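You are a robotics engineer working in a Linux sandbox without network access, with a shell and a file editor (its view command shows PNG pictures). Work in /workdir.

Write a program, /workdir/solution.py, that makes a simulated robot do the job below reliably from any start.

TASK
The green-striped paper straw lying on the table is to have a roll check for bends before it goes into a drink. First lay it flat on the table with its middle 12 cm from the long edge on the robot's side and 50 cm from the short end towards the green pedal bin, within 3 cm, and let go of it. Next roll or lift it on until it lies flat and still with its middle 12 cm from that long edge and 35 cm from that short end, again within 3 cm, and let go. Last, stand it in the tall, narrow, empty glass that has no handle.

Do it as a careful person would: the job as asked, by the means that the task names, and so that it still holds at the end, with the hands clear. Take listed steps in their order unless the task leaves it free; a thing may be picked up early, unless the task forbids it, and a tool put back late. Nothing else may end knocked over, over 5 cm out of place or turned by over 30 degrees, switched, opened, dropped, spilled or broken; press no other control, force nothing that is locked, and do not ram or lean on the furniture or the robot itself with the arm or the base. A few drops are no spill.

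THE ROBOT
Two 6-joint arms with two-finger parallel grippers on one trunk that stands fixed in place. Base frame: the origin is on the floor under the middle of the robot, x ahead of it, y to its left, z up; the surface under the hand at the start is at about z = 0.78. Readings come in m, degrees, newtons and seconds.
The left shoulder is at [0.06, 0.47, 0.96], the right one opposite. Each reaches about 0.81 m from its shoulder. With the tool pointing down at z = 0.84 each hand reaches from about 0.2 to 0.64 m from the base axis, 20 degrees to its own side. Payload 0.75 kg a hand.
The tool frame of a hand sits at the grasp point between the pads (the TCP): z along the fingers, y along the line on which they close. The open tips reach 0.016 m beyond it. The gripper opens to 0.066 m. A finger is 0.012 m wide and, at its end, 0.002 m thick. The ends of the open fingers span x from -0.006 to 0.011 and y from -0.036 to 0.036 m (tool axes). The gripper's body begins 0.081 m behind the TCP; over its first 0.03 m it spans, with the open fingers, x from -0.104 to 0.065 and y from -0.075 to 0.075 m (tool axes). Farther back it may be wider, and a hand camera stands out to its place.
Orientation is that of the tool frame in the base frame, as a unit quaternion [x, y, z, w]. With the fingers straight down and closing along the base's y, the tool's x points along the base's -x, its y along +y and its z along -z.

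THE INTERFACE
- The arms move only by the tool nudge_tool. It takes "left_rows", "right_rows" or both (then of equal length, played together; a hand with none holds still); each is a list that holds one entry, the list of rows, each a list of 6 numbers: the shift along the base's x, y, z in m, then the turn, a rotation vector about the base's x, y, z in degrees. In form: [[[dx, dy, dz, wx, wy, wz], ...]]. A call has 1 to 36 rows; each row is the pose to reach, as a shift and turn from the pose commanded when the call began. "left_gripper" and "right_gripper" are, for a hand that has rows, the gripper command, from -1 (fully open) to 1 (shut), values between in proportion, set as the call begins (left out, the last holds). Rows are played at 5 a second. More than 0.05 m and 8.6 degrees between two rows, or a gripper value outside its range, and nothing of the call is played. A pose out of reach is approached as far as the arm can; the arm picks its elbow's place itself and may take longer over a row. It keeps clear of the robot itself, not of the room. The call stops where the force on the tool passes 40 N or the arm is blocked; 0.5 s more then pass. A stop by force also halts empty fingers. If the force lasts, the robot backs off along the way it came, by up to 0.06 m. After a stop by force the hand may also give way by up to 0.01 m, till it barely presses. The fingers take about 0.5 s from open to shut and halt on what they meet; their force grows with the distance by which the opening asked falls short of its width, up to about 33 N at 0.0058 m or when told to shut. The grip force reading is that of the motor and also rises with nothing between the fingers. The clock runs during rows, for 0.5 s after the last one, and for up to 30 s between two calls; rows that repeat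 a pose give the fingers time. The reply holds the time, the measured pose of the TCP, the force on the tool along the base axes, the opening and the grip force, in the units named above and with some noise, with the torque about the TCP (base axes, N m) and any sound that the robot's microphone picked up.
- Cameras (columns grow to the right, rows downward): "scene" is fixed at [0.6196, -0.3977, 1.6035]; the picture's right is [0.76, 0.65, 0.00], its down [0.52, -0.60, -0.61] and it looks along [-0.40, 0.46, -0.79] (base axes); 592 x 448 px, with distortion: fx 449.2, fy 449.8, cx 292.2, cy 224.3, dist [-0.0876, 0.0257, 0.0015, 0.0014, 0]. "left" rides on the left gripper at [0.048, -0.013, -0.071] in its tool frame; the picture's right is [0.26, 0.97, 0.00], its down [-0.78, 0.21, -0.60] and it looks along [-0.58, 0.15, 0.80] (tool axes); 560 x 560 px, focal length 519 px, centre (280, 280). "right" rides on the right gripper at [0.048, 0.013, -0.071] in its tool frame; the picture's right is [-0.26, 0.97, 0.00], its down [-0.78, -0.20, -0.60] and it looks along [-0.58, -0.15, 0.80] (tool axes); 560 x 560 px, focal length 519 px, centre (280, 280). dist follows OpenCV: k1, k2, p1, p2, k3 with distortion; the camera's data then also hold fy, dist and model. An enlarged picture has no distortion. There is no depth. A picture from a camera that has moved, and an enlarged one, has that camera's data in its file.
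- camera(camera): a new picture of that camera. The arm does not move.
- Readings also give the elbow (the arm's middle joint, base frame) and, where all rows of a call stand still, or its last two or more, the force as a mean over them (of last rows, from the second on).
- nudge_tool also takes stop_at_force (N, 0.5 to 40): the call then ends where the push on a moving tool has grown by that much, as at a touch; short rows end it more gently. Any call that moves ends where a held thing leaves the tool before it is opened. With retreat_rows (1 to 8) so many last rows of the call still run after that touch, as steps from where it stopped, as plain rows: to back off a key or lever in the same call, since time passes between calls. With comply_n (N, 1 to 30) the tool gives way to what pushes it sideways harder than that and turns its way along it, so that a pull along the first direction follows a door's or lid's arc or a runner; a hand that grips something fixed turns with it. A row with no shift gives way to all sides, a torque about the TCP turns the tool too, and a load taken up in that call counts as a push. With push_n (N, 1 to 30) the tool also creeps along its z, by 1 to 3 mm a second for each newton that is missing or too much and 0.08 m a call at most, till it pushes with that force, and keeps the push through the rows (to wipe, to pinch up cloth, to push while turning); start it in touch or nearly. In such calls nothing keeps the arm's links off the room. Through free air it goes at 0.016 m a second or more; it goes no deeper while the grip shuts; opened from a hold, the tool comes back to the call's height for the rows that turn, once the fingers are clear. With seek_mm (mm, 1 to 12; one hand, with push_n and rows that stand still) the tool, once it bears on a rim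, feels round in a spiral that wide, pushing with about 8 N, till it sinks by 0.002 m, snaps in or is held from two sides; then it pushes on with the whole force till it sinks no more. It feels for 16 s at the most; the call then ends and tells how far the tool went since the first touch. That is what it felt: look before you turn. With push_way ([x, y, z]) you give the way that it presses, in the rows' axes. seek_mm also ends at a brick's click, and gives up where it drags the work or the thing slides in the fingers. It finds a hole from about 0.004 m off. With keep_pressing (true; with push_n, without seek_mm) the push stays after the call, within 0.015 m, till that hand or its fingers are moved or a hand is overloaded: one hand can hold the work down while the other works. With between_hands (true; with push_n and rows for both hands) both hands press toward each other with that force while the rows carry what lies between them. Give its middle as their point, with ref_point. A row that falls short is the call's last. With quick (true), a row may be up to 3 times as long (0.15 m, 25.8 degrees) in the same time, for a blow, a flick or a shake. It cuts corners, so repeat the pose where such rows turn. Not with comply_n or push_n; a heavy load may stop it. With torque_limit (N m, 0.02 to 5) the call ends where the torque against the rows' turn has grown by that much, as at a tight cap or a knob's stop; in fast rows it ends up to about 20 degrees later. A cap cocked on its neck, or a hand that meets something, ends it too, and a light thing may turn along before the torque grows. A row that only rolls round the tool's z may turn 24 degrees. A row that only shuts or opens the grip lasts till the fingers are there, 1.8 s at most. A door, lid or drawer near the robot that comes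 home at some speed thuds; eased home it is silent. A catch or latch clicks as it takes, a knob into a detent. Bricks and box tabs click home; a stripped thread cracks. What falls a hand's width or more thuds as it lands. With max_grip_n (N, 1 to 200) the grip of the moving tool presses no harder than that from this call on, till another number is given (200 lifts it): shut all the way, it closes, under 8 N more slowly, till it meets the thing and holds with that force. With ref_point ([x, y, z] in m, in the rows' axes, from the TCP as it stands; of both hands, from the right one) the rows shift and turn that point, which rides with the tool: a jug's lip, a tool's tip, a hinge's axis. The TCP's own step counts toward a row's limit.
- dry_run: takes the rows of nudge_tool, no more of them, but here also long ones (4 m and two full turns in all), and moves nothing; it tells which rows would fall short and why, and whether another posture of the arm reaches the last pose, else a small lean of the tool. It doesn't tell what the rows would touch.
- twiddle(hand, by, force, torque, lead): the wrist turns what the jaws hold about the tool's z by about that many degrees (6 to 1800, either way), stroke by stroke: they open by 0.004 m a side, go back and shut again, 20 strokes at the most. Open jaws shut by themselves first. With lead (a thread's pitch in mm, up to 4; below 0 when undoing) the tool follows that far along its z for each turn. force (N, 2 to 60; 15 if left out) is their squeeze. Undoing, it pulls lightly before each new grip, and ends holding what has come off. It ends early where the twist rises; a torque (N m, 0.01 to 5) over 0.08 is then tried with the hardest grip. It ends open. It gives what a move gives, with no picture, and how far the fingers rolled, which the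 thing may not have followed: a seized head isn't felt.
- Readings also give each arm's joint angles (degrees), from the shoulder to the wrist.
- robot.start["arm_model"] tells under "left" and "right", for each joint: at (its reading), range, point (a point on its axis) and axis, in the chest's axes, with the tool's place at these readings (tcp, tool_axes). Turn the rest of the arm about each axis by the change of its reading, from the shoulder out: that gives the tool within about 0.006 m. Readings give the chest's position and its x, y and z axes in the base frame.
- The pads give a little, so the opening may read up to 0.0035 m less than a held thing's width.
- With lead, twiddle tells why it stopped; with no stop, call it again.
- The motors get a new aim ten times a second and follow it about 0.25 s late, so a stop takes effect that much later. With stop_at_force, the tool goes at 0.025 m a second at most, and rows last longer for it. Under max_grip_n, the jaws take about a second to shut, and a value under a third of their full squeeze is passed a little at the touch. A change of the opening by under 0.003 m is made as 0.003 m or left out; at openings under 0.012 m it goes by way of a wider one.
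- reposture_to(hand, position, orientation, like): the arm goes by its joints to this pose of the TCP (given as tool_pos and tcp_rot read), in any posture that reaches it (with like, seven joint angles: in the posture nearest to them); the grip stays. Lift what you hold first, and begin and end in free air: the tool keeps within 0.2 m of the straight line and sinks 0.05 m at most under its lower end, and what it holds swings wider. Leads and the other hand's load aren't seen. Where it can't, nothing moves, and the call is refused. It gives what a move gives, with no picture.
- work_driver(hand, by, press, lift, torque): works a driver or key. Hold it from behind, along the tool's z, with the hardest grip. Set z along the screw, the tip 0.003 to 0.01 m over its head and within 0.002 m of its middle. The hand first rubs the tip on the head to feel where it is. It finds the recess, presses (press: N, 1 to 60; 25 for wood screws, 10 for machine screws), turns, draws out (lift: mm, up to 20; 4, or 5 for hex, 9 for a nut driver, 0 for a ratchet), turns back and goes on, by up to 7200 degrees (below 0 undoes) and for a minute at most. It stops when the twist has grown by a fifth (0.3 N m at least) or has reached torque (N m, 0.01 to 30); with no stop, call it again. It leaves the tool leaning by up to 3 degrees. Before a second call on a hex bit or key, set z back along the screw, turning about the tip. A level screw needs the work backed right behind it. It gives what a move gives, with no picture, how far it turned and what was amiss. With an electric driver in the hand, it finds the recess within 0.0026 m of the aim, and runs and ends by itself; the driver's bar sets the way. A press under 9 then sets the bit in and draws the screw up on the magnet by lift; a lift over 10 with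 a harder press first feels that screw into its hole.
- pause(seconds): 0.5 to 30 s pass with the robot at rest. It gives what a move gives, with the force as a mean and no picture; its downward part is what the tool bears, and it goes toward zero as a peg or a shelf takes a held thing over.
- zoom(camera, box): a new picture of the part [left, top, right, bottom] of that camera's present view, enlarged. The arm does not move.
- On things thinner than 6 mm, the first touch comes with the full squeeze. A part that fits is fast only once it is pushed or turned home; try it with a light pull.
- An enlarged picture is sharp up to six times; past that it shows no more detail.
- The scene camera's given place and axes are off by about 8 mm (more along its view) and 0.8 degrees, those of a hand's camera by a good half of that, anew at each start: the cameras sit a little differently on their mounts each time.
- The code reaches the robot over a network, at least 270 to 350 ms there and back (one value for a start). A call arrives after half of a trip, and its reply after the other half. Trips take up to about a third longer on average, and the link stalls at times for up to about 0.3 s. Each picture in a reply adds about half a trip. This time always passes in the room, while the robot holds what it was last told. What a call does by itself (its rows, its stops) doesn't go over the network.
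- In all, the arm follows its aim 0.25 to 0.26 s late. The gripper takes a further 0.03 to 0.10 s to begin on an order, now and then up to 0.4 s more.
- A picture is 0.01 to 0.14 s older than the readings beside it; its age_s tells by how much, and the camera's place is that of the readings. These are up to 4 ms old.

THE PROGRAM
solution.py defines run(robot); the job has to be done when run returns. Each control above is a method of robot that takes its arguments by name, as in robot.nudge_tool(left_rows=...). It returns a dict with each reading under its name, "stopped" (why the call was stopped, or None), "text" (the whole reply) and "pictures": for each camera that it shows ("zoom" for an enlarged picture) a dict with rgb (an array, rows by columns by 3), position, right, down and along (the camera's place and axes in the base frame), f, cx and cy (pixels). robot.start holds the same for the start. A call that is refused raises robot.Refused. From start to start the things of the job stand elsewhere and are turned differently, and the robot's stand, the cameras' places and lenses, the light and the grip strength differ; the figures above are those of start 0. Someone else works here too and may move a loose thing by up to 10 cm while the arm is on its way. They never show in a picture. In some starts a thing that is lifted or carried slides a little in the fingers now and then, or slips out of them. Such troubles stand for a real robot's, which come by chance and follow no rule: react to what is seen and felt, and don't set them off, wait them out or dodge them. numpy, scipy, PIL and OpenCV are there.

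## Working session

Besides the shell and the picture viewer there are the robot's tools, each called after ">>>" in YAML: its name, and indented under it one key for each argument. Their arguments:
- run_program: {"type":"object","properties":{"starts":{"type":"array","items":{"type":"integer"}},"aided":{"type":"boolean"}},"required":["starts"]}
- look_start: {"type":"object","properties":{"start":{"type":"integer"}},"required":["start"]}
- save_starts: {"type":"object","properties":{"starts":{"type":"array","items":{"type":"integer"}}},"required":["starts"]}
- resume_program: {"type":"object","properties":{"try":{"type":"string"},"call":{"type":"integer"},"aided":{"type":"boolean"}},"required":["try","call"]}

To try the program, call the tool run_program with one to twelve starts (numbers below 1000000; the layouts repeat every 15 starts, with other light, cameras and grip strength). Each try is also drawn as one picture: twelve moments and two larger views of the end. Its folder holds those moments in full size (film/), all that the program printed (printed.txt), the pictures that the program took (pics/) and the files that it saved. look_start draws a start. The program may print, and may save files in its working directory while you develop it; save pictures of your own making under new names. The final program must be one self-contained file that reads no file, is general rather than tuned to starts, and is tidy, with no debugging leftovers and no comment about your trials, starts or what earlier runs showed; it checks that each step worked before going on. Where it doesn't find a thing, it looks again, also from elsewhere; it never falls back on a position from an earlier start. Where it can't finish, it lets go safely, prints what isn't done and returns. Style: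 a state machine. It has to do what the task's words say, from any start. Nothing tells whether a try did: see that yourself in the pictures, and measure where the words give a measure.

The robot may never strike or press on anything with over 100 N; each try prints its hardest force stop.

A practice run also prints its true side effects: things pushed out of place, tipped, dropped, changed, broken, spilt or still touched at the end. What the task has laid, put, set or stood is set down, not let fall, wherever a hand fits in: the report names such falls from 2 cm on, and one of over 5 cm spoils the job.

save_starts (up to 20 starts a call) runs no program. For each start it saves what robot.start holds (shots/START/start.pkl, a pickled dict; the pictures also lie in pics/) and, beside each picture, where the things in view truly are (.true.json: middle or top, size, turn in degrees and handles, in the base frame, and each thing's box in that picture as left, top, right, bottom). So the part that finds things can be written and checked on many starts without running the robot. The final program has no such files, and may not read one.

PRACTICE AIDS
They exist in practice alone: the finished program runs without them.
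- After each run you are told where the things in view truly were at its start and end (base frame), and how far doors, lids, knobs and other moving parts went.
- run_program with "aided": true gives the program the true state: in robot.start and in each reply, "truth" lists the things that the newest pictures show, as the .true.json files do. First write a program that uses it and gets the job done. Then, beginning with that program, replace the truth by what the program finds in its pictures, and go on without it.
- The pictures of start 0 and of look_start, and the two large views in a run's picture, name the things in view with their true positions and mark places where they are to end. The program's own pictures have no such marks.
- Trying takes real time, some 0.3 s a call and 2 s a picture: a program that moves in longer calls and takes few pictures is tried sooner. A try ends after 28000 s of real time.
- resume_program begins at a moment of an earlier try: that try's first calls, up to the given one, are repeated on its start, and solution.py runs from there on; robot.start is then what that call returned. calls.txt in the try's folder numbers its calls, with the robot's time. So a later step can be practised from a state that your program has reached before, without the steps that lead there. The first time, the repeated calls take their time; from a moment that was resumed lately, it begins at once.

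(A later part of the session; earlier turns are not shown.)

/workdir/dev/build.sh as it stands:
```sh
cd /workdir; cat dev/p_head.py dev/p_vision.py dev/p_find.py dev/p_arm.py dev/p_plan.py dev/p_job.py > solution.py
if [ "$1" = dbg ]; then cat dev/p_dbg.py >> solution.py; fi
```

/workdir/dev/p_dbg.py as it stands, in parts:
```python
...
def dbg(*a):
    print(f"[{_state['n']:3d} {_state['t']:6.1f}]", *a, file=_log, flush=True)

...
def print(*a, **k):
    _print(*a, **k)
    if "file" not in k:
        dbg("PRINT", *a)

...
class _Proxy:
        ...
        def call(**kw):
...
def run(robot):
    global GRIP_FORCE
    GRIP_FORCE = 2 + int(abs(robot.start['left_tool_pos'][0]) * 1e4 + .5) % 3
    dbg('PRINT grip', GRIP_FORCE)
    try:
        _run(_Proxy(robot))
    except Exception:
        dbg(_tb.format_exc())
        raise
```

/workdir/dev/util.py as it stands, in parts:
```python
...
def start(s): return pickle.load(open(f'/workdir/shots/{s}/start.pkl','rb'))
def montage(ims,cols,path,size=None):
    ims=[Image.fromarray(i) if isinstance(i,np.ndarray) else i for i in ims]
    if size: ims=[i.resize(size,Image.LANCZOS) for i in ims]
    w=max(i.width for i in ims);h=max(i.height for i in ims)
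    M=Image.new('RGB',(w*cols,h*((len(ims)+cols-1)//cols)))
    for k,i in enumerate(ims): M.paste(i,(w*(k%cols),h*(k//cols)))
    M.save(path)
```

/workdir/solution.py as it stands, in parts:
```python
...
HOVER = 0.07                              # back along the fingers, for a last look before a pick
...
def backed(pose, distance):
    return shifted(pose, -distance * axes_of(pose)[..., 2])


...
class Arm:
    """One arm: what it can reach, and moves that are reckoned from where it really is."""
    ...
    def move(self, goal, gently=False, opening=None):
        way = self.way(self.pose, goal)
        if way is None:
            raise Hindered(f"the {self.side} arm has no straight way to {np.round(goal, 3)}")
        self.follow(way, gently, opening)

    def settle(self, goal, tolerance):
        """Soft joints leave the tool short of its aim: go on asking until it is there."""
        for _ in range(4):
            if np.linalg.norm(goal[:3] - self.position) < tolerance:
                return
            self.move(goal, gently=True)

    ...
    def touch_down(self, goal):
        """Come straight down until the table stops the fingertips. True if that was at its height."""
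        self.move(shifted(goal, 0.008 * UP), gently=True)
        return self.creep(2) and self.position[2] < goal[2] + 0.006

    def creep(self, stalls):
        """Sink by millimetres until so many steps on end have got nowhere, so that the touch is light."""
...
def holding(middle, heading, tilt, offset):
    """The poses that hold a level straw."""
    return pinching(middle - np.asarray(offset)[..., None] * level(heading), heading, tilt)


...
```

```bash
cd /workdir; cat > dev/grips.py <<'EOF'
import sys,glob,re
for d in sorted(glob.glob(f'/workdir/runs/{int(sys.argv[1]):03d}_*')):
    print(d.split('/')[-1]); line='';pz=None
    for l in open(d+'/dbg.txt'):
        if 'PRINT' in l and ('grip' in l or 'Done' not in l): line+=' "'+l.split('PRINT')[1].strip()[:28]+'"'
        m=re.search(r'\] +([lr]) n=(\d+) d=\[(.*?)\] g=(\S+) -> \[(.*?)\] h=(\S+) t=(\S+) roll=(\S+) w=(\S+) gf=(\S+) F=\[(.*?)\]',l)
        if '== ' in l:
            if line: print('  ',line)
            line=''
        if not m: continue
        dd=[float(v) for v in m.group(3).split()]; z=float(m.group(5).split()[2]); fz=float(m.group(11).split(',')[2])
        if m.group(2)=='1' and abs(dd[0])+abs(dd[1])==0 and dd[2]!=0:
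            if not line.endswith(','): line+=f' z{pz*1000:.1f}:'
            line+=f'{(pz-z)*1000:.1f},'
        elif m.group(4)!='None' and not any(dd): line+=f' [F{fz:.0f} z{z*1000:.1f} t{float(m.group(7)):.0f} g{float(m.group(4)):.2f} w{float(m.group(9))*1000:.1f}@{m.group(10)}]'
        pz=z
EOF
python dev/grips.py 9
```

```text
009_start1
    "grip 3"
    z803.8:0.9,1.3,1.3,1.1,0.7,1.1,0.8,1.2,0.1,0.0, [F11 z795.3 t-0 g0.52 w43.5@4.8] z795.3:0.0, [F13 z795.2 t-0 g1.00 w43.2@4.0] "The straw was missed."
    [F14 z795.2 t-0 g-0.33 w43.2@3.7]
    z803.7:1.4,1.7,1.8,0.8,0.9,0.9,0.7,0.1,0.0, [F12 z795.4 t-0 g0.52 w40.9@4.4] z795.4:0.0, [F13 z795.3 t-0 g1.00 w40.6@3.8] "The straw was missed."
    [F12 z795.4 t-0 g-0.33 w43.8@0.1]
    z804.9:1.3,0.9,0.8,2.1,0.3,1.0,1.5,1.5,0.3,0.0, [F13 z795.2 t-0 g0.52 w41.8@3.5] z795.2:0.0, [F14 z795.0 t-0 g1.00 w28.7@7.0] "The straw was missed."
    [F8 z795.5 t0 g-0.33 w43.8@0.0]
    z819.7:15.8,1.1,1.3,1.0,1.6,0.3,1.4,0.5,1.3,0.1,0.0, [F12 z795.2 t-0 g0.52 w39.7@2.9] z795.2:0.0, [F11 z795.3 t-0 g1.00 w32.2@3.7] "The straw was missed."
    [F18 z795.3 t-0 g-0.33 w41.8@0.0]
    z804.0:1.7,1.5,0.3,1.2,1.2,0.5,1.6,0.5,0.2,0.0, [F13 z795.4 t0 g0.52 w41.5@1.5] z795.4:0.0, [F16 z795.4 t0 g1.00 w41.5@3.3] "The straw was missed."
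    [F13 z795.6 t0 g-0.33 w44.9@0.6]
009_start3
    "grip 2"
    z801.2:0.6,0.1,1.1,1.1,0.0,0.1, [F6 z797.6 t10 g0.52 w16.2@0.9] z797.6:0.0, [F8 z797.6 t10 g1.00 w3.6@4.4]
    z804.4:2.5,1.4,0.2,0.7,1.2,0.7,0.2,0.0, [F2 z798.8 t10 g-0.33 w43.5@0.1]
    z802.8:1.6,0.2,1.2,0.2,1.3,0.1,0.0, [F6 z798.1 t20 g0.52 w28.2@1.6] z798.1:0.0, [F7 z798.1 t20 g1.00 w24.9@2.5] "The straw was missed."
    [F2 z798.6 t20 g-0.33 w44.4@0.1]
    z802.9:1.9,1.8,0.8,0.0,0.1, [F6 z798.0 t20 g0.52 w16.8@0.7] z798.0:0.0, [F9 z797.7 t20 g1.00 w3.9@2.8]
    z808.1:-0.5,-0.2, "LAY: something is in the way"
    z1102.8:18.1,
    "The straw is not where it wa"
    "The fingers did not come dow"
    [F0 z812.5 t-10 g-0.33 w45.0@0.1]
009_start4
    "grip 2"
    z818.4:14.3,1.8,1.2,0.6,0.3,1.6,1.5,0.3,0.6,0.1,0.0, [F8 z795.7 t0 g0.52 w25.0@1.8] z795.7:0.0, [F7 z795.7 t-0 g1.00 w21.4@1.9] "The straw was missed."
    [F14 z796.1 t-0 g-0.33 w43.2@0.1]
    z805.6:2.5,1.6,0.4,0.5,1.1,1.4,1.1,1.1,0.1,0.0, [F6 z795.6 t0 g0.52 w30.5@1.4] z795.6:0.0, [F9 z795.6 t1 g1.00 w30.5@1.2] "The straw was missed."
    [F11 z795.8 t0 g-0.33 w43.9@0.0]
    z804.7:1.4,1.0,1.6,1.4,0.4,1.1,1.1,0.3,0.4,0.0,0.0, [F6 z795.8 t-0 g0.52 w29.3@1.3] z795.8:0.0, [F12 z795.7 t0 g1.00 w25.7@1.2] "The straw was missed."
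    [F16 z795.8 t-0 g-0.33 w43.0@0.1]
    z803.2:2.0,0.7,0.7,0.6,1.4,1.1,0.5,0.0,0.0, [F7 z795.6 t0 g0.52 w25.9@1.7] z795.6:0.0, [F11 z795.8 t0 g1.00 w22.3@2.0] "The straw was missed."
    [F14 z796.0 t-0 g-0.33 w43.4@0.0]
    z819.2:15.7,1.9,0.7,0.3,1.6,0.9,1.3,0.8,0.1,0.0, [F7 z795.7 t0 g0.52 w30.5@1.5] z795.7:0.0, [F8 z795.7 t0 g1.00 w30.5@1.4] "The straw was missed."
    [F13 z795.9 t0 g-0.33 w43.7@0.1]
009_start5
    "grip 3"
    z820.8:16.2,2.5,0.6,1.8,1.4,0.7,0.8,0.7,0.1,0.0, [F8 z795.7 t0 g0.52 w39.2@2.2] z795.7:0.0, [F10 z795.7 t0 g1.00 w36.3@4.1] "The straw was missed."
    [F9 z795.8 t-0 g-0.33 w44.0@0.1]
    z804.5:2.5,1.5,0.7,1.1,1.5,1.3,0.1,0.1, [F5 z795.7 t-0 g0.52 w16.3@1.2] z795.7:0.0, [F6 z795.5 t-0 g1.00 w2.6@4.7]
    z804.5:2.2,1.6,0.8,0.2,1.5,1.1,0.7,0.1,0.0, [F6 z795.2 t-0 g-0.33 w43.3@0.2]
    z805.0:-0.7,0.3, "The fingers did not come dow"
    [F4 z804.2 t20 g-0.33 w44.0@0.0]
    z804.8:0.5,1.4,0.1,1.9,0.7,1.7,0.9,0.0,0.0, [F4 z796.9 t20 g0.52 w16.3@0.3] z796.9:0.0, [F7 z797.1 t21 g1.00 w2.2@5.3] "The straw was missed."
    [F9 z798.0 t21 g-0.33 w43.3@0.2]
    z801.8:0.9,1.6,0.0,1.3,0.0,0.0, [F4 z796.9 t20 g0.52 w15.5@0.1] z796.9:0.0, [F4 z796.3 t20 g1.00 w1.9@12.4] "The straw was missed."
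    [F8 z797.8 t20 g-0.33 w42.9@0.0]
009_start7
    "grip 3"
    z820.9:17.7,1.7,1.6,1.5,1.2,0.5,0.2,0.1, [F11 z796.3 t-0 g0.52 w34.8@4.4] z796.3:0.0, [F13 z796.2 t-0 g1.00 w34.8@3.8] "The straw was missed."
    [F2 z796.4 t-0 g-0.33 w43.5@0.1]
    z815.8:11.3,3.1,0.4,0.8,0.9,0.7,1.2,1.0,0.1,0.0, [F12 z796.2 t0 g0.52 w41.7@2.7] z796.2:0.0, [F13 z796.2 t0 g1.00 w41.7@2.4] "The straw was missed."
    [F0 z796.4 t0 g-0.33 w44.4@0.0]
    z804.4:1.1,0.0,1.3,0.0,1.6,0.2,0.2, [F4 z799.4 t0 g0.52 w17.2@0.0] z799.4:0.2, [F5 z798.9 t0 g1.00 w5.3@3.3]
    z805.8:1.6,2.2,0.7,1.0,1.4,0.1,0.1, [F1 z798.6 t0 g-0.33 w44.2@0.1]
    z802.1:0.7,1.9,0.9,0.4,0.0,0.0, [F10 z797.9 t10 g0.52 w30.4@2.5] z797.9:0.1, [F12 z797.9 t10 g1.00 w30.3@2.4] "The straw was missed."
    [F1 z798.1 t10 g-0.33 w43.5@0.0]
    z801.3:0.5,1.0,0.9,0.7,0.3,0.1, [F9 z797.8 t10 g0.52 w16.7@1.5] z797.8:0.1, [F8 z797.8 t10 g1.00 w3.7@5.7]
    z809.7:3.8,2.5,1.7,0.3,0.5,2.1,0.2,0.9,0.0,0.0, [F0 z797.9 t10 g-0.33 w43.9@0.0]
009_start8
    "grip 2"
    z803.2:1.2,0.7,0.7,1.0,0.5,0.1,0.2, [F16 z798.8 t30 g0.52 w43.3@1.9] z798.8:0.0, [F19 z798.8 t30 g1.00 w43.5@2.7] "The straw was missed."
    [F0 z799.0 t30 g-0.33 w44.5@0.0]
    z802.8:0.6,0.0,1.5,0.7,1.0,0.1,0.1, [F12 z798.8 t30 g0.52 w43.4@3.3] z798.8:0.0, [F16 z798.7 t30 g1.00 w43.7@3.4] "The straw was missed."
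    [F-0 z798.9 t30 g-0.33 w44.4@0.0]
    z804.3:2.3,0.4,1.8,0.7,0.0,0.1, [F12 z798.8 t30 g0.52 w43.2@2.3] z798.8:0.0, [F16 z798.8 t30 g1.00 w43.3@2.3] "The straw was missed."
    [F1 z799.0 t30 g-0.33 w44.5@0.0]
    z803.2:2.1,1.0,1.2,0.1,0.0, [F14 z798.7 t30 g0.52 w43.3@2.4] z798.7:0.0, [F15 z798.7 t30 g1.00 w43.3@2.7] "The straw was missed."
    [F1 z798.9 t30 g-0.33 w44.5@0.1]
    z802.2:0.5,0.2,1.8,0.5,0.5,0.0,0.0, [F17 z798.7 t30 g0.52 w42.3@2.3] z798.7:0.0, [F21 z798.7 t30 g1.00 w42.9@4.5] "The straw was missed."
    [F0 z798.8 t30 g-0.33 w44.5@0.1]
```

```bash
cd /workdir; cp dev/p_dbg.py dev/p_dbg_force.py; python - <<'EOF'
s=open('dev/p_dbg.py').read()
a=s.index("    global GRIP_FORCE"); b=s.index("    try:\n        _run")
s=s[:a]+s[b:]
open('dev/p_dbg.py','w').write(s)
EOF
cat > dev/x_grip.py <<'EOF'

def _exp(robot):
    global GRIP_FORCE
    GRIP_FORCE = 200
    arm = Arm(robot, "left")
    def ask(w, n=4):
        arm.call(np.zeros((n, 6)), w / 1000)
        r = arm.reading
        return f"{w}:{r['left_gripper_width']*1000:.1f}@{r['left_grip_force']}"
    dbg("PRINT air", *[ask(w) for w in (44, 16, 7, 6, 5, 4, 3, 2, 1, 0, 16, 5, 16, 5, 16, 4, 16, 4, 44)])
    st = [t for t in robot.start["truth"] if t["name"] == "paper straw"][0]
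    dbg("PRINT", st)
    pick = holding(np.array(st["centre"]), -90., 0., 0.)
    arm.move(backed(pick, HOVER)); arm.move(backed(pick, 0.025), gently=True); arm.settle(backed(pick, 0.02), 0.005)
    arm.touch_down(pick)
    out = [ask(16)]
    arm.creep(1)
    for w in (8, 7, 6, 5.5, 5, 4.5, 4, 3.5, 3, 2.5, 2, 1.5, 1, 0.5, 0, 16, 6, 5, 4, 3, 2, 16):
        out.append(ask(w))
        dbg("TEXT", arm.reading["text"][-300:].replace("\n", " | "), [t for t in arm.reading["truth"] if t["name"] == "paper straw"])
    dbg("PRINT straw", *out)
_run = _exp
EOF
sh dev/build.sh dbg; cat dev/x_grip.py >> solution.py
```

```text
(no output)
```

>>> run_program:
  starts: [3,5]
  aided: true

```text
start 3: the program crashed; ended at 72 s after 44 calls; force stops 0; side effects: straws straw3 broken; straws straw3 is still touched; picture: runs/010_start3/film.png
truly, at the start (base frame, m): paper straw middle [0.451, 0.21, 0.783], turned -90.0 degrees; table front strip top [0.375, 0.35, 0.78], turned -90.0 degrees; tall glass middle [0.453, -0.167, 0.855], turned -106.0 degrees; artificial flower bunch middle [0.644, 0.158, 0.877], turned -90.0 degrees; woven flower basket middle [0.657, 0.165, 0.826], turned -90.0 degrees; clear plastic tub middle [0.65, 0.35, 0.812], turned -88.0 degrees; coconut jelly middle [0.649, 0.35, 0.79]; teaspoon middle [0.619, -0.24, 0.787], turned 5.0 degrees; spoon middle [0.649, -0.07, 0.789], turned -4.0 degrees; dial middle [0.619, -0.34, 0.828], turned to 0.0 degrees (shut 0.0, open 355.0); kitchen timer middle [0.619, -0.34, 0.797], turned -90.0 degrees; serving spoon middle [0.679, -0.135, 0.791], turned 3.0 degrees; bar spoon middle [0.689, -0.195, 0.784], turned -2.0 degrees
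truly, at the end (base frame, m): paper straw middle [0.451, 0.21, 0.783], turned -89.0 degrees; table front strip top [0.375, 0.35, 0.78], turned -90.0 degrees; woven flower basket middle [0.657, 0.165, 0.826], turned -90.0 degrees; tall glass middle [0.453, -0.167, 0.855], turned -106.0 degrees; artificial flower bunch middle [0.644, 0.158, 0.877], turned -90.0 degrees; clear plastic tub middle [0.65, 0.35, 0.812], turned -88.0 degrees; coconut jelly middle [0.649, 0.35, 0.79]; spoon middle [0.649, -0.07, 0.789], turned -4.0 degrees; teaspoon middle [0.619, -0.24, 0.787], turned 5.0 degrees; dial middle [0.619, -0.34, 0.828], turned to 0.0 degrees (shut 0.0, open 355.0); ice cube middle [0.801, -0.024, 0.796], turned 143.0 degrees; kitchen timer middle [0.619, -0.34, 0.797], turned -90.0 degrees; serving spoon middle [0.679, -0.135, 0.791], turned 3.0 degrees; ice cube middle [0.801, -0.065, 0.796], turned -145.0 degrees; bar spoon middle [0.689, -0.195, 0.784], turned -2.0 degrees; ice cube middle [0.84, -0.012, 0.796], turned 71.0 degrees
truly, parts that move: dial turns from 0 (shut) to 355 (open) degrees: 0 at the start, 0 to 0 on the way, 0 at the end
Traceback (most recent call last):
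  File "solution.py", line 1307, in run
    _run(_Proxy(robot))
    ~~~~^^^^^^^^^^^^^^^
  File "solution.py", line 1329, in _exp
    out.append(ask(w))
               ~~~^^^
  File "solution.py", line 1317, in ask
    arm.call(np.zeros((n, 6)), w / 1000)
    ~~~~~~~~^^^^^^^^^^^^^^^^^^^^^^^^^^^^
  File "solution.py", line 613, in call
    raise Hindered(self.reading["stopped"])
<run_path>.Hindered: stopped in row 4 (left hand): the held thing left the tool; the commanded pose is now the measured one

start 5: the program crashed; ended at 71 s after 44 calls; force stops 0; side effects: straws straw3 broken; picture: runs/010_start5/film.png
truly, at the start (base frame, m): paper straw middle [0.438, 0.217, 0.783], turned -90.0 degrees; table front strip top [0.425, 0.35, 0.78], turned -90.0 degrees; tall glass top [0.496, -0.122, 0.794], turned -129.0 degrees; tall glass middle [0.496, -0.122, 0.855], turned -129.0 degrees; artificial flower bunch middle [0.694, 0.157, 0.877], turned -90.0 degrees; woven flower basket middle [0.707, 0.165, 0.826], turned -90.0 degrees; clear plastic tub middle [0.7, 0.35, 0.812], turned -88.0 degrees; coconut jelly middle [0.699, 0.35, 0.79]
truly, at the end (base frame, m): paper straw middle [0.437, 0.216, 0.783], turned -87.0 degrees; table front strip top [0.425, 0.35, 0.78], turned -90.0 degrees; tall glass top [0.496, -0.122, 0.794], turned -129.0 degrees; woven flower basket middle [0.707, 0.165, 0.826], turned -90.0 degrees; artificial flower bunch middle [0.694, 0.157, 0.877], turned -90.0 degrees; clear plastic tub middle [0.7, 0.35, 0.812], turned -88.0 degrees; coconut jelly middle [0.699, 0.35, 0.79]; tall glass middle [0.496, -0.122, 0.855], turned -129.0 degrees; spoon middle [0.67, -0.109, 0.789], turned -4.0 degrees
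Traceback (most recent call last):
  File "solution.py", line 1307, in run
    _run(_Proxy(robot))
    ~~~~^^^^^^^^^^^^^^^
  File "solution.py", line 1329, in _exp
    out.append(ask(w))
               ~~~^^^
  File "solution.py", line 1317, in ask
    arm.call(np.zeros((n, 6)), w / 1000)
    ~~~~~~~~^^^^^^^^^^^^^^^^^^^^^^^^^^^^
  File "solution.py", line 613, in call
    raise Hindered(self.reading["stopped"])
<run_path>.Hindered: stopped in row 4 (left hand): the held thing left the tool; the commanded pose is now the measured one
```

```bash
cd /workdir; python dev/grips.py 10; for s in 3 5; do grep "PRINT" runs/010_start$s/dbg.txt | cut -c1-400; grep TEXT runs/010_start$s/dbg.txt | tail -2 | cut -c1-700; done
```

```text
010_start3
010_start5
[ 19   33.9] PRINT air 44:44.1@0.1 16:15.9@0.0 7:6.0@0.1 6:6.0@0.0 5:6.0@0.1 4:3.9@0.0 3:3.9@0.1 2:1.8@0.0 1:0.0@25.8 0:0.0@25.8 16:15.9@0.0 5:6.0@0.0 16:15.9@0.2 5:6.0@0.0 16:15.9@0.1 4:3.9@0.1 16:15.9@0.1 4:3.9@0.0 44:44.1@0.3
[ 19   33.9] PRINT {'name': 'paper straw', 'centre': [0.451, 0.21, 0.783], 'size': [0.197, 0.006, 0.006], 'yaw': -90.0, 'tilt': 0, 'foot_top_z': [0.78, 0.786]}
[ 42   67.4] TEXT 0.066 | right_grip_force: 0.0 | right_joint angles: [53.1, 22.5, 0.0, 68.4, 0.0, 89.7, 53.0] | right_elbow: [0.162, -0.334, 1.214] | left joints allow a turn about the tool's z of: [120.0, -230.0] | chest position: [-0.0001, -0.0001, 0.96] | chest axes: [[1.0, 0.0, 0.0001], [0.0, 1.0, 0.0], [-0.0001, 0.0, 1.0]] [{'name': 'paper straw', 'centre': [0.451, 0.21, 0.783], 'size': [0.197, 0.006, 0.006], 'yaw': -89.0, 'tilt': 23, 'foot_top_z': [0.779, 0.787]}]
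[ 43   69.0] TEXT 0.066 | right_grip_force: 0.0 | right_joint angles: [53.1, 22.5, 0.0, 68.4, 0.0, 89.7, 53.0] | right_elbow: [0.162, -0.334, 1.214] | left joints allow a turn about the tool's z of: [120.0, -230.0] | chest position: [-0.0001, -0.0001, 0.96] | chest axes: [[1.0, 0.0, 0.0001], [0.0, 1.0, 0.0], [-0.0001, 0.0, 1.0]] [{'name': 'paper straw', 'centre': [0.451, 0.21, 0.783], 'size': [0.197, 0.006, 0.006], 'yaw': -89.0, 'tilt': 23, 'foot_top_z': [0.779, 0.787]}]
[ 19   34.3] PRINT air 44:44.0@0.0 16:15.9@0.1 7:5.9@0.1 6:5.9@0.0 5:5.9@0.1 4:4.1@0.2 3:4.1@0.0 2:1.5@0.1 1:0.0@25.6 0:0.0@25.2 16:15.9@0.1 5:5.9@0.2 16:15.9@0.0 5:5.9@0.1 16:15.9@0.0 4:4.1@0.1 16:15.9@0.0 4:4.1@0.1 44:44.0@0.1
[ 19   34.3] PRINT {'name': 'paper straw', 'centre': [0.438, 0.217, 0.783], 'size': [0.197, 0.006, 0.006], 'yaw': -90.0, 'tilt': 0, 'foot_top_z': [0.78, 0.786]}
[ 42   66.2] TEXT ht_grip_force: 0.0 | right_joint angles: [60.8, 19.1, 0.0, 63.6, -0.1, 97.8, 60.7] | right_elbow: [0.1351, -0.335, 1.2239] | left joints allow a turn about the tool's z of: [120.0, -230.0] | chest position: [-0.0001, 0.0001, 0.96] | chest axes: [[1.0, 0.0, 0.0002], [0.0, 1.0, 0.0001], [-0.0002, -0.0001, 1.0]] [{'name': 'paper straw', 'centre': [0.437, 0.217, 0.783], 'size': [0.197, 0.006, 0.006], 'yaw': -90.0, 'tilt': 23, 'foot_top_z': [0.779, 0.787]}]
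[ 43   67.8] TEXT ht_grip_force: 0.2 | right_joint angles: [60.8, 19.1, 0.0, 63.6, -0.1, 97.8, 60.7] | right_elbow: [0.1351, -0.335, 1.2239] | left joints allow a turn about the tool's z of: [120.0, -230.0] | chest position: [-0.0001, 0.0001, 0.96] | chest axes: [[1.0, 0.0, 0.0002], [0.0, 1.0, 0.0001], [-0.0002, -0.0001, 1.0]] [{'name': 'paper straw', 'centre': [0.437, 0.217, 0.783], 'size': [0.197, 0.006, 0.006], 'yaw': -90.0, 'tilt': 23, 'foot_top_z': [0.779, 0.787]}]
```

```bash
cd /workdir; sed -i 's/^        pz=z$/        pz=z\n    if line: print("  ",line)/' dev/grips.py; python dev/grips.py 10 | sed 's/F-\?[0-9]* z10[0-9.]* t-\?0 //g' | grep -v air | cut -c1-2000 | sed 's/.*z80/z80/'
```

```text
010_start3
010_start5
```

```bash
cd /workdir; python dev/grips.py 10 | sed 's/.*z80/z80/' | cut -c1-1500
```

```text
010_start3
    [F-2 z1036.3 t-1 g-0.33 w44.1@0.1] [F-3 z1036.4 t-1 g0.52 w15.9@0.0] [F-3 z1036.6 t-1 g0.79 w6.0@0.1] [F-3 z1036.6 t-1 g0.82 w6.0@0.0] [F-2 z1036.7 t-1 g0.85 w6.0@0.1] [F-1 z1036.6 t-0 g0.88 w3.9@0.0] [F0 z1036.6 t-1 g0.91 w3.9@0.1] [F0 z1036.5 t-1 g0.94 w1.8@0.0] [F-0 z1036.4 t-1 g0.97 w0.0@25.8] [F1 z1036.4 t-1 g1.00 w0.0@25.8] [F-3 z1036.4 t-1 g0.52 w15.9@0.0] [F-3 z1036.6 t-1 g0.85 w6.0@0.0] [F0 z1036.5 t-1 g0.52 w15.9@0.2] [F0 z1036.5 t-1 g0.85 w6.0@0.0] [F-2 z1036.5 t-1 g0.52 w15.9@0.1] [F-2 z1035.8 t-1 g0.88 w3.9@0.1] [F-3 z1035.9 t-1 g0.52 w15.9@0.1] [F-4 z1036.1 t-1 g0.88 w3.9@0.0] [F-3 z1036.2 t-1 g-0.33 w44.1@0.3] "air 44:44.1@0.1 16:15.9@0.0 " "{'name': 'paper straw', 'cen" z815.7:13.2,0.6,1.9,0.3,0.3,1.4,1.1,0.1,0.0, [F6 z796.2 t0 g0.52 w15.9@0.4] z796.2:0.0, [F8 z796.1 t-0 g0.76 w7.8@1.3] [F9 z796.0 t-0 g0.79 w7.5@0.1] [F8 z796.0 t-0 g0.82 w7.5@0.0] [F10 z796.2 t-0 g0.83 w5.7@0.0] [F11 z796.2 t-0 g0.85 w5.7@0.2] [F9 z796.2 t-0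 g0.86 w4.2@1.6] [F9 z796.2 t-0 g0.88 w4.2@1.0] [F7 z796.2 t-0 g0.89 w2.1@31.5] [F8 z796.2 t-0 g0.91 w3.9@0.1] [F8 z796.2 t-0 g0.92 w3.9@0.0] [F3 z796.1 t-0 g0.94 w1.8@32.9]
010_start5
z804.4:1.4,1.2,1.9,0.3,1.5,0.2,1.7,0.4,0.1,0.0, [F9 z795.8 t0 g0.52 w16.3@1.9] z795.8:0.0, [F10 z795.8 t0 g0.76 w9.6@4.4] [F10 z795.8 t-0 g0.79 w9.6@4.6] [F12 z795.6 t0 g0.82 w6.7@4.4] [F11 z795.7 t0 g0.83 w6.7@4.5] [F12 z795.7 t0 g0.85 w6.7@4.4] [F11 z795.7 t0 g0.86 w6.7@4.8] [F12 z795.7 t0 g0.88 w6.7@4.3] [F10 z795.7 t0 g0.89 w6.7@4.3] [F3 z795.5 t-0 g0.91 w2.2@32.5]
```

```bash
cd /workdir; cat > dev/x_grip.py <<'EOF'
def run(robot):
    def ask(w, n=4, **k):
        r = robot.nudge_tool(left_rows=[[[0.0] * 6] * n], left_gripper=1 - 2 * w / 66, **k)
        return f"{w}:{r['left_gripper_width']*1000:.1f}@{r['left_grip_force']}", r["t"]
    with open("dbg.txt", "w") as f:
        for limit in (200, 5):
            for start in (16, 17, 30):
                out = []
                for w in (9, 8, 7.5, 7, 6.5, 6, 5.5, 5, 4.75, 4.5, 4.25, 4, 3.5, 3, 2.5, 2, 1.5, 1, 0.5, 0):
                    a, t0 = ask(start, max_grip_n=limit)
                    b, t1 = ask(w, max_grip_n=limit)
                    out.append(f"{b}({t1 - t0:.1f})")
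                print(limit, a, "|", *out, file=f)
            print(limit, *[ask(w, max_grip_n=limit)[0] for w in (30, 25, 21, 17.5, 14.2, 11, 7.7, 4.5, 30, 29, 28, 27, 26, 25, 24, 23)], file=f)
EOF
cp dev/x_grip.py solution.py
```

```text
(no output)
```

>>> run_program:
  starts: [1]
  aided: true

```text
start 1: the program ran to its end; ended at 543 s after 272 calls; force stops 0; side effects: none; picture: runs/011_start1/film.png
truly, at the start (base frame, m): paper straw middle [0.432, 0.273, 0.783], turned -90.0 degrees; table front strip top [0.375, 0.35, 0.78], turned -90.0 degrees; tall glass middle [0.36, -0.192, 0.855], turned 126.0 degrees; artificial flower bunch middle [0.644, 0.157, 0.877], turned -90.0 degrees
truly, at the end (base frame, m): paper straw middle [0.432, 0.273, 0.783], turned -90.0 degrees; table front strip top [0.375, 0.35, 0.78], turned -90.0 degrees; tall glass middle [0.36, -0.192, 0.855], turned 126.0 degrees; artificial flower bunch middle [0.644, 0.157, 0.877], turned -90.0 degrees
```

```bash
cd /workdir; cat runs/011_start1/dbg.txt
```

```text
200 16:15.9@0.1 | 9:9.6@0.1(1.9) 8:7.0@0.1(1.7) 7.5:8.1@0.1(1.8) 7:6.1@0.1(1.8) 6.5:6.4@0.0(1.9) 6:7.0@0.0(1.9) 5.5:5.8@0.1(2.0) 5:5.8@0.0(1.8) 4.75:3.8@0.0(1.9) 4.5:3.5@0.0(1.9) 4.25:5.2@0.0(1.8) 4:4.1@0.1(1.9) 3.5:4.3@0.0(1.9) 3:2.6@0.1(1.7) 2.5:3.2@0.0(1.8) 2:2.6@0.0(1.9) 1.5:0.9@0.0(1.9) 1:0.0@25.2(1.6) 0.5:0.0@25.6(1.8) 0:0.0@25.7(1.9)
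200 17:17.1@0.1 | 9:8.1@0.1(1.8) 8:8.1@0.1(2.1) 7.5:8.1@0.0(1.9) 7:6.1@0.3(1.9) 6.5:6.1@0.1(1.9) 6:6.1@0.0(1.8) 5.5:6.1@0.2(1.7) 5:6.1@0.0(1.7) 4.75:4.1@0.1(1.8) 4.5:4.1@0.1(1.7) 4.25:4.1@0.2(1.9) 4:4.1@0.1(1.9) 3.5:4.1@0.0(1.9) 3:2.0@0.1(1.9) 2.5:2.0@0.1(1.9) 2:2.0@0.2(1.8) 1.5:2.0@0.1(1.9) 1:0.0@25.7(1.9) 0.5:0.0@26.0(1.9) 0:0.0@26.1(1.9)
200 30:29.9@0.1 | 9:8.1@0.1(1.9) 8:8.1@0.1(1.9) 7.5:8.1@0.1(1.9) 7:6.1@0.1(1.9) 6.5:6.1@0.0(1.9) 6:6.1@0.0(1.8) 5.5:6.1@0.1(1.9) 5:6.1@0.0(1.9) 4.75:4.1@0.1(1.8) 4.5:4.1@0.1(1.9) 4.25:4.1@0.0(1.8) 4:4.1@0.1(2.0) 3.5:4.1@0.0(1.9) 3:2.0@0.1(1.9) 2.5:2.0@0.0(1.9) 2:2.0@0.1(1.9) 1.5:2.0@0.0(1.9) 1:0.0@26.1(1.9) 0.5:0.0@25.7(1.9) 0:0.0@25.9(2.0)
200 30:29.9@0.1 25:24.9@0.1 21:20.9@0.1 17.5:17.1@0.0 14.2:13.9@0.0 11:11.0@0.1 7.7:8.1@0.0 4.5:4.1@0.1 30:30.2@0.0 29:30.2@0.1 28:27.3@0.0 27:27.3@0.1 26:27.3@0.1 25:24.1@0.0 24:24.1@0.2 23:24.1@0.0
5 16:16.2@0.1 | 9:10.1@0.0(2.1) 8:8.4@0.0(2.2) 7.5:8.7@0.0(2.0) 7:7.2@0.0(2.1) 6.5:6.7@0.1(2.0) 6:7.2@0.1(2.0) 5.5:6.4@0.0(2.1) 5:5.8@0.1(2.1) 4.75:4.1@0.1(2.1) 4.5:4.9@0.0(2.2) 4.25:4.3@0.0(2.0) 4:4.1@0.1(2.3) 3.5:3.8@0.1(2.3) 3:2.0@0.1(2.2) 2.5:4.1@0.1(2.0) 2:0.6@0.0(2.3) 1.5:2.0@0.0(2.3) 1:0.0@0.0(2.3) 0.5:0.0@0.1(2.3) 0:0.3@0.0(2.3)
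5 17:17.1@0.1 | 9:10.1@0.1(2.6) 8:8.7@0.1(2.2) 7.5:9.0@0.0(2.6) 7:7.2@0.1(2.1) 6.5:7.5@0.0(2.1) 6:4.6@0.1(2.3) 5.5:5.8@0.1(2.1) 5:4.6@0.0(2.3) 4.75:4.9@0.1(2.3) 4.5:3.8@0.1(2.3) 4.25:3.5@0.1(2.3) 4:4.9@0.0(2.3) 3.5:3.8@0.1(2.3) 3:3.8@0.0(2.3) 2.5:3.2@0.0(2.2) 2:2.0@0.1(2.3) 1.5:2.0@0.1(2.3) 1:0.0@18.7(2.4) 0.5:0.0@19.2(2.5) 0:0.0@19.6(2.5)
5 30:29.9@0.0 | 9:8.1@0.1(3.0) 8:8.7@0.1(2.8) 7.5:8.4@0.1(2.9) 7:7.0@0.1(3.1) 6.5:6.1@0.0(3.1) 6:6.4@0.0(3.1) 5.5:6.7@0.1(3.1) 5:5.2@0.2(3.1) 4.75:5.2@0.1(3.8) 4.5:4.6@0.0(3.6) 4.25:5.5@0.1(3.0) 4:4.1@0.0(3.1) 3.5:4.1@0.0(3.1) 3:2.0@0.1(3.1) 2.5:2.0@0.0(3.1) 2:2.0@0.1(3.4) 1.5:2.0@0.1(3.3) 1:0.0@5.7(3.3) 0.5:0.0@5.8(3.3) 0:0.0@6.1(3.3)
5 30:29.9@0.1 25:26.1@0.1 21:22.0@0.0 17.5:19.1@0.0 14.2:15.1@0.0 11:11.0@0.1 7.7:8.4@0.0 4.5:3.8@0.0 30:29.9@0.1 29:29.9@0.0 28:26.7@0.1 27:26.7@0.0 26:26.7@0.1 25:26.7@0.1 24:22.9@0.0 23:22.9@0.1
```

```bash
cd /workdir; ls runs/008_start4/pics | grep png | sed -n '1,60p' | tr '\n' ' '; grep -n "camera" runs/008_start4/dbg.txt | sed -n '14,40p' | cut -c1-60 | tr '\n' ';'
```

```text
000_left.png 000_right.png 000_scene.png 005_left.png 008_left.png 012_right.png 014_right.png 017_right.png 020_scene.png 021_scene.png 022_left.png 023_right.png 024_zoom.png 025_zoom.png 028_right.png 033_left.png 035_left.png 046_zoom.png 048_right.png 062_scene.png 063_left.png 064_right.png 065_zoom.png 066_zoom.png 069_right.png 075_left.png 079_left.png 090_zoom.png 091_right.png 106_scene.png 107_left.png 108_right.png 109_zoom.png 110_zoom.png 115_right.png 117_right.png 133_scene.png 134_left.png 135_right.png 136_zoom.png 137_zoom.png 139_left.png 144_right.png 146_right.png 161_scene.png 162_left.png 163_right.png 164_zoom.png 165_zoom.png 167_left.png 173_right.png 176_right.png 190_scene.png 191_left.png 192_right.png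 193_zoom.png 194_zoom.png 196_left.png 201_right.png 203_right.png 43:[ 28   56.7]    camera {'camera': 'left'};58:[ 37   72.6]    zoom {'camera': 'scene', 'box': [214, 189;60:[ 38   72.6]    camera {'camera': 'right'};81:[ 49   90.3]    camera {'camera': 'scene'};82:[ 50   90.3]    camera {'camera': 'left'};83:[ 51   90.3]    camera {'camera': 'right'};84:[ 52   90.3]    zoom {'camera': 'scene', 'box': [93, 252,;87:[ 53   90.3]    zoom {'camera': 'scene', 'box': [208, 184;91:[ 55   97.3]    camera {'camera': 'right'};102:[ 60  107.7]    camera {'camera': 'left'};107:[ 63  111.3]    camera {'camera': 'left'};122:[ 72  126.7]    zoom {'camera': 'scene', 'box': [159, 22;123:[ 73  126.7]    camera {'camera': 'right'};148:[ 85  145.4]    camera {'camera': 'scene'};149:[ 86  145.4]    camera {'camera': 'left'};150:[ 87  145.4]    camera {'camera': 'right'};151:[ 88  145.4]    zoom {'camera': 'scene', 'box': [93, 252;154:[ 89  145.4]    zoom {'camera': 'scene', 'box': [154, 22;164:[ 93  155.9]    camera {'camera': 'right'};168:[ 95  158.2]    camera {'camera': 'right'};187:[108  182.2]    camera {'camera': 'scene'};188:[109  182.2]    camera {'camera': 'left'};189:[110  182.2]    camera {'camera': 'right'};190:[111  182.2]    zoom {'camera': 'scene', 'box': [93, 252;193:[112  182.2]    zoom {'camera': 'scene', 'box': [153, 22;197:[114  188.6]    camera {'camera': 'left'};206:[118  197.7]    camera {'camera': 'right'};
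```

```bash
cd /workdir; python - <<'EOF'
import sys; sys.path.insert(0,'dev')
from util import *
montage([Image.open(f'runs/008_start4/pics/{n}.png') for n in ('035_left','079_left','117_right','203_right')],4,'/tmp/m.png',(400,400))
EOF
```

```text
(no output)
```

View /tmp/m.png

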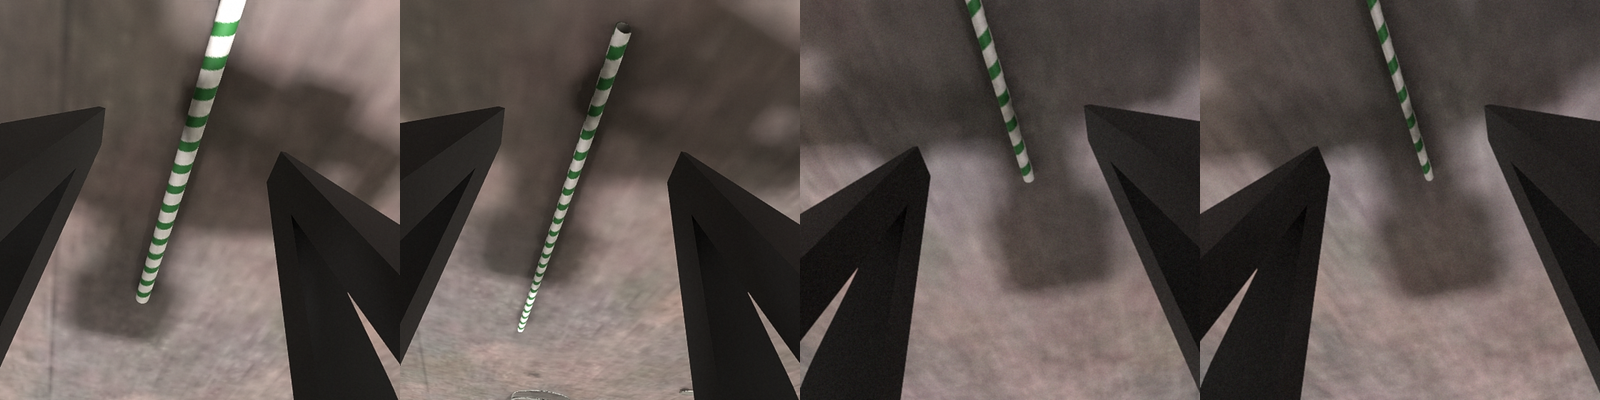

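```bash
cd /workdir; cat > dev/x_grip.py <<'EOF'

def _exp(robot):
    global GRIP_FORCE
    GRIP_FORCE = 200
    arm = Arm(robot, "left")
    st = [t for t in robot.start["truth"] if t["name"] == "paper straw"][0]
    limit, pre, end = {0.273: (200, 17, 4), 0.217: (200, 8, 4), 0.243: (10, 17, 4), 0.245: (7, 17, 4), 0.128: (7, 17, 2.5), 0.106: (4, 12, 4)}[st["centre"][1]]
    dbg("PRINT grip", limit, pre, end)
    def ask(w, n=4):
        try:
            arm.call(np.zeros((n, 6)), w / 1000)
        except Hindered as e:
            dbg("PRINT", e)
    pick = holding(np.array(st["centre"]), -90., 0., 0.03)
    arm.move(backed(pick, HOVER), opening=0.03)
    for k in range(4):
        dbg("== round")
        GRIP_FORCE = 200
        arm.move(backed(pick, 0.025), gently=True); arm.settle(backed(pick, 0.02), 0.005)
        arm.touch_down(pick)
        ask(pre)
        GRIP_FORCE = limit
        ask(end)
        try:
            arm.move(backed(pick, 0.06), gently=True)
            arm.call(np.zeros((10, 6)))
            r = arm.reading
            s = [t for t in r["truth"] if t["name"] == "paper straw"]
            dbg(f"PRINT up {r['left_gripper_width']*1000:.1f}@{r['left_grip_force']}", s and s[0]["foot_top_z"])
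            arm.touch_down(pick)
        except Hindered as e:
            dbg("PRINT", e)
        GRIP_FORCE = 200
        ask(30)
        arm.move(backed(pick, HOVER))
_run = _exp
EOF
sh dev/build.sh dbg; cat dev/x_grip.py >> solution.py; sed -i 's/strip()\[:28\]/strip()[:34]/' dev/grips.py
```

```text
(no output)
```

>>> run_program:
  starts: [0,1,4,5,7,8]
  aided: true

```text
start 0: the program crashed; ended at 10 s after 7 calls; force stops 1, the hardest at 40 N; side effects: flower bunch is still touched; picture: runs/012_start0/film.png
truly, at the start (base frame, m): paper straw middle [0.44, 0.128, 0.783], turned -90.0 degrees; table front strip top [0.325, 0.35, 0.78], turned -90.0 degrees; tall glass middle [0.35, -0.155, 0.855], turned -70.0 degrees; artificial flower bunch middle [0.594, 0.158, 0.877], turned -90.0 degrees; woven flower basket middle [0.607, 0.165, 0.826], turned -90.0 degrees; clear plastic tub middle [0.6, 0.35, 0.812], turned -88.0 degrees; coconut jelly middle [0.599, 0.35, 0.79]; spoon middle [0.57, -0.092, 0.789], turned -4.0 degrees; teaspoon middle [0.54, -0.262, 0.787], turned 5.0 degrees; dial middle [0.54, -0.362, 0.828], turned to 0.0 degrees (shut 0.0, open 355.0)
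truly, at the end (base frame, m): paper straw middle [0.44, 0.128, 0.783], turned -90.0 degrees; table front strip top [0.325, 0.35, 0.78], turned -90.0 degrees; woven flower basket middle [0.608, 0.165, 0.829], turned -90.0 degrees; artificial flower bunch middle [0.591, 0.157, 0.879], turned -90.0 degrees; tall glass middle [0.35, -0.155, 0.855], turned -70.0 degrees; clear plastic tub middle [0.6, 0.35, 0.812], turned -88.0 degrees; coconut jelly middle [0.599, 0.35, 0.79]; spoon middle [0.57, -0.092, 0.789], turned -4.0 degrees; ice cube middle [0.722, -0.046, 0.796], turned 143.0 degrees; ice cube middle [0.722, -0.087, 0.796], turned -145.0 degrees; ice cube middle [0.761, -0.034, 0.796], turned 71.0 degrees; serving spoon middle [0.6, -0.157, 0.791], turned 3.0 degrees; ice cube middle [0.75, -0.067, 0.796], turned -73.0 degrees; glass ice bowl middle [0.75, -0.067, 0.798], turned -90.0 degrees; ice cube middle [0.76, -0.1, 0.796], turned -73.0 degrees; ice cube middle [0.784, -0.067, 0.796], turned -1.0 degrees
truly, parts that move: dial turns from 0 (shut) to 355 (open) degrees: 0 at the start, 0 to 0 on the way, 0 at the end
Traceback (most recent call last):
  File "solution.py", line 1307, in run
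    _run(_Proxy(robot))
    ~~~~^^^^^^^^^^^^^^^
  File "solution.py", line 1330, in _exp
    arm.touch_down(pick)
    ~~~~~~~~~~~~~~^^^^^^
  File "solution.py", line 655, in touch_down
    self.move(shifted(goal, 0.008 * UP), gently=True)
    ~~~~~~~~~^^^^^^^^^^^^^^^^^^^^^^^^^^^^^^^^^^^^^^^^
  File "solution.py", line 635, in move
    self.follow(way, gently, opening)
    ~~~~~~~~~~~^^^^^^^^^^^^^^^^^^^^^^
  File "solution.py", line 629, in follow
    self.call(np.hstack([shifts, turns.as_rotvec(degrees=True)]), opening)
    ~~~~~~~~~^^^^^^^^^^^^^^^^^^^^^^^^^^^^^^^^^^^^^^^^^^^^^^^^^^^^^^^^^^^^^
  File "solution.py", line 613, in call
    raise Hindered(self.reading["stopped"])
<run_path>.Hindered: stopped in row 2 (left hand): the force on the tool passed its limit at 40 N (the readings are from after the stop); the commanded pose is now the measured one

start 1: the program ran to its end; ended at 217 s after 177 calls; force stops 0; side effects: straws straw3 broken; picture: runs/012_start1/film.png
truly, at the start (base frame, m): paper straw middle [0.432, 0.273, 0.783], turned -90.0 degrees; table front strip top [0.375, 0.35, 0.78], turned -90.0 degrees; tall glass middle [0.36, -0.192, 0.855], turned 126.0 degrees; artificial flower bunch middle [0.644, 0.157, 0.877], turned -90.0 degrees
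truly, at the end (base frame, m): paper straw middle [0.415, 0.272, 0.782], turned -78.0 degrees; table front strip top [0.375, 0.35, 0.78], turned -90.0 degrees; clear plastic tub middle [0.65, 0.35, 0.812], turned -88.0 degrees; coconut jelly middle [0.649, 0.35, 0.79]; tall glass middle [0.36, -0.192, 0.855], turned 126.0 degrees; woven flower basket middle [0.657, 0.165, 0.826], turned -90.0 degrees; artificial flower bunch middle [0.644, 0.157, 0.877], turned -90.0 degrees

start 4: the program ran to its end; ended at 214 s after 159 calls; force stops 0; side effects: straws straw3 broken; picture: runs/012_start4/film.png
truly, at the start (base frame, m): paper straw middle [0.298, 0.106, 0.783], turned -90.0 degrees; tall glass middle [0.372, -0.247, 0.855], turned 100.0 degrees; artificial flower bunch middle [0.594, 0.108, 0.877], turned -90.0 degrees; woven flower basket middle [0.607, 0.115, 0.826], turned -90.0 degrees; clear plastic tub middle [0.6, 0.3, 0.812], turned -88.0 degrees; coconut jelly middle [0.599, 0.3, 0.79]; teaspoon middle [0.54, -0.32, 0.787], turned 5.0 degrees; dial middle [0.54, -0.42, 0.828], turned to 0.0 degrees (shut 0.0, open 355.0); spoon middle [0.57, -0.15, 0.789], turned -4.0 degrees
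truly, at the end (base frame, m): paper straw middle [0.279, 0.092, 0.781], turned -84.0 degrees; table front strip top [0.325, 0.3, 0.78], turned -90.0 degrees; tall glass middle [0.372, -0.247, 0.855], turned 100.0 degrees; artificial flower bunch middle [0.594, 0.108, 0.877], turned -90.0 degrees; woven flower basket middle [0.607, 0.115, 0.826], turned -90.0 degrees; clear plastic tub middle [0.6, 0.3, 0.812], turned -88.0 degrees; coconut jelly middle [0.599, 0.3, 0.79]; spoon middle [0.57, -0.15, 0.789], turned -4.0 degrees; teaspoon middle [0.54, -0.32, 0.787], turned 5.0 degrees; dial middle [0.54, -0.42, 0.828], turned to 0.0 degrees (shut 0.0, open 355.0)
truly, parts that move: dial turns from 0 (shut) to 355 (open) degrees: 0 at the start, 0 to 0 on the way, 0 at the end

start 5: the program ran to its end; ended at 212 s after 179 calls; force stops 0; side effects: straws straw3 broken; picture: runs/012_start5/film.png
truly, at the start (base frame, m): paper straw middle [0.438, 0.217, 0.783], turned -90.0 degrees; table front strip top [0.425, 0.35, 0.78], turned -90.0 degrees; tall glass top [0.496, -0.122, 0.794], turned -129.0 degrees; tall glass middle [0.496, -0.122, 0.855], turned -129.0 degrees; artificial flower bunch middle [0.694, 0.157, 0.877], turned -90.0 degrees; woven flower basket middle [0.707, 0.165, 0.826], turned -90.0 degrees; clear plastic tub middle [0.7, 0.35, 0.812], turned -88.0 degrees; coconut jelly middle [0.699, 0.35, 0.79]
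truly, at the end (base frame, m): paper straw middle [0.418, 0.217, 0.782], turned -82.0 degrees; table front strip top [0.425, 0.35, 0.78], turned -90.0 degrees; tall glass top [0.496, -0.122, 0.794], turned -129.0 degrees; woven flower basket middle [0.707, 0.165, 0.826], turned -90.0 degrees; clear plastic tub middle [0.7, 0.35, 0.812], turned -88.0 degrees; artificial flower bunch middle [0.694, 0.157, 0.877], turned -90.0 degrees; coconut jelly middle [0.699, 0.35, 0.79]; tall glass middle [0.496, -0.122, 0.855], turned -129.0 degrees

start 7: the program ran to its end; ended at 222 s after 175 calls; force stops 0; side effects: straws straw3 broken; picture: runs/012_start7/film.png
truly, at the start (base frame, m): paper straw middle [0.414, 0.243, 0.783], turned -90.0 degrees; table front strip top [0.375, 0.35, 0.78], turned -90.0 degrees; tall glass middle [0.406, -0.189, 0.855], turned 159.0 degrees; artificial flower bunch middle [0.644, 0.157, 0.877], turned -90.0 degrees; woven flower basket middle [0.657, 0.165, 0.826], turned -90.0 degrees; clear plastic tub middle [0.65, 0.35, 0.812], turned -88.0 degrees; coconut jelly middle [0.649, 0.35, 0.79]
truly, at the end (base frame, m): paper straw middle [0.417, 0.235, 0.782], turned -90.0 degrees; table front strip top [0.375, 0.35, 0.78], turned -90.0 degrees; clear plastic tub middle [0.65, 0.35, 0.812], turned -88.0 degrees; coconut jelly middle [0.649, 0.35, 0.79]; woven flower basket middle [0.657, 0.165, 0.826], turned -90.0 degrees; artificial flower bunch middle [0.644, 0.157, 0.877], turned -90.0 degrees; tall glass middle [0.406, -0.189, 0.855], turned 159.0 degrees; spoon middle [0.62, -0.022, 0.789], turned -4.0 degrees; ice cube middle [0.772, 0.024, 0.796], turned 143.0 degrees

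start 8: the program ran to its end; ended at 218 s after 168 calls; force stops 0; side effects: none; picture: runs/012_start8/film.png
truly, at the start (base frame, m): paper straw middle [0.405, 0.245, 0.783], turned -90.0 degrees; table front strip top [0.325, 0.3, 0.78], turned -90.0 degrees; tall glass middle [0.308, -0.174, 0.855], turned 73.0 degrees; teaspoon middle [0.54, -0.258, 0.787], turned 5.0 degrees; dial middle [0.54, -0.358, 0.828], turned to 0.0 degrees (shut 0.0, open 355.0); spoon middle [0.57, -0.088, 0.789], turned -4.0 degrees; kitchen timer middle [0.54, -0.358, 0.797], turned -90.0 degrees; artificial flower bunch middle [0.594, 0.108, 0.877], turned -90.0 degrees; bar spoon middle [0.61, -0.213, 0.784], turned -2.0 degrees; serving spoon middle [0.6, -0.153, 0.791], turned 3.0 degrees; woven flower basket middle [0.607, 0.115, 0.826], turned -90.0 degrees
truly, at the end (base frame, m): paper straw middle [0.386, 0.247, 0.783], turned -80.0 degrees; table front strip top [0.325, 0.3, 0.78], turned -90.0 degrees; tall glass middle [0.308, -0.174, 0.855], turned 73.0 degrees; clear plastic tub middle [0.6, 0.3, 0.812], turned -88.0 degrees; coconut jelly middle [0.599, 0.3, 0.79]; woven flower basket middle [0.607, 0.115, 0.826], turned -90.0 degrees; artificial flower bunch middle [0.594, 0.108, 0.877], turned -90.0 degrees; teaspoon middle [0.54, -0.258, 0.787], turned 5.0 degrees; dial middle [0.54, -0.358, 0.828], turned to 0.0 degrees (shut 0.0, open 355.0); spoon middle [0.57, -0.088, 0.789], turned -4.0 degrees; kitchen timer middle [0.54, -0.358, 0.797], turned -90.0 degrees; bar spoon middle [0.61, -0.213, 0.784], turned -2.0 degrees; serving spoon middle [0.6, -0.153, 0.791], turned 3.0 degrees
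truly, parts that move: dial turns from 0 (shut) to 355 (open) degrees: 0 at the start, 0 to 0 on the way, 0 at the end
```

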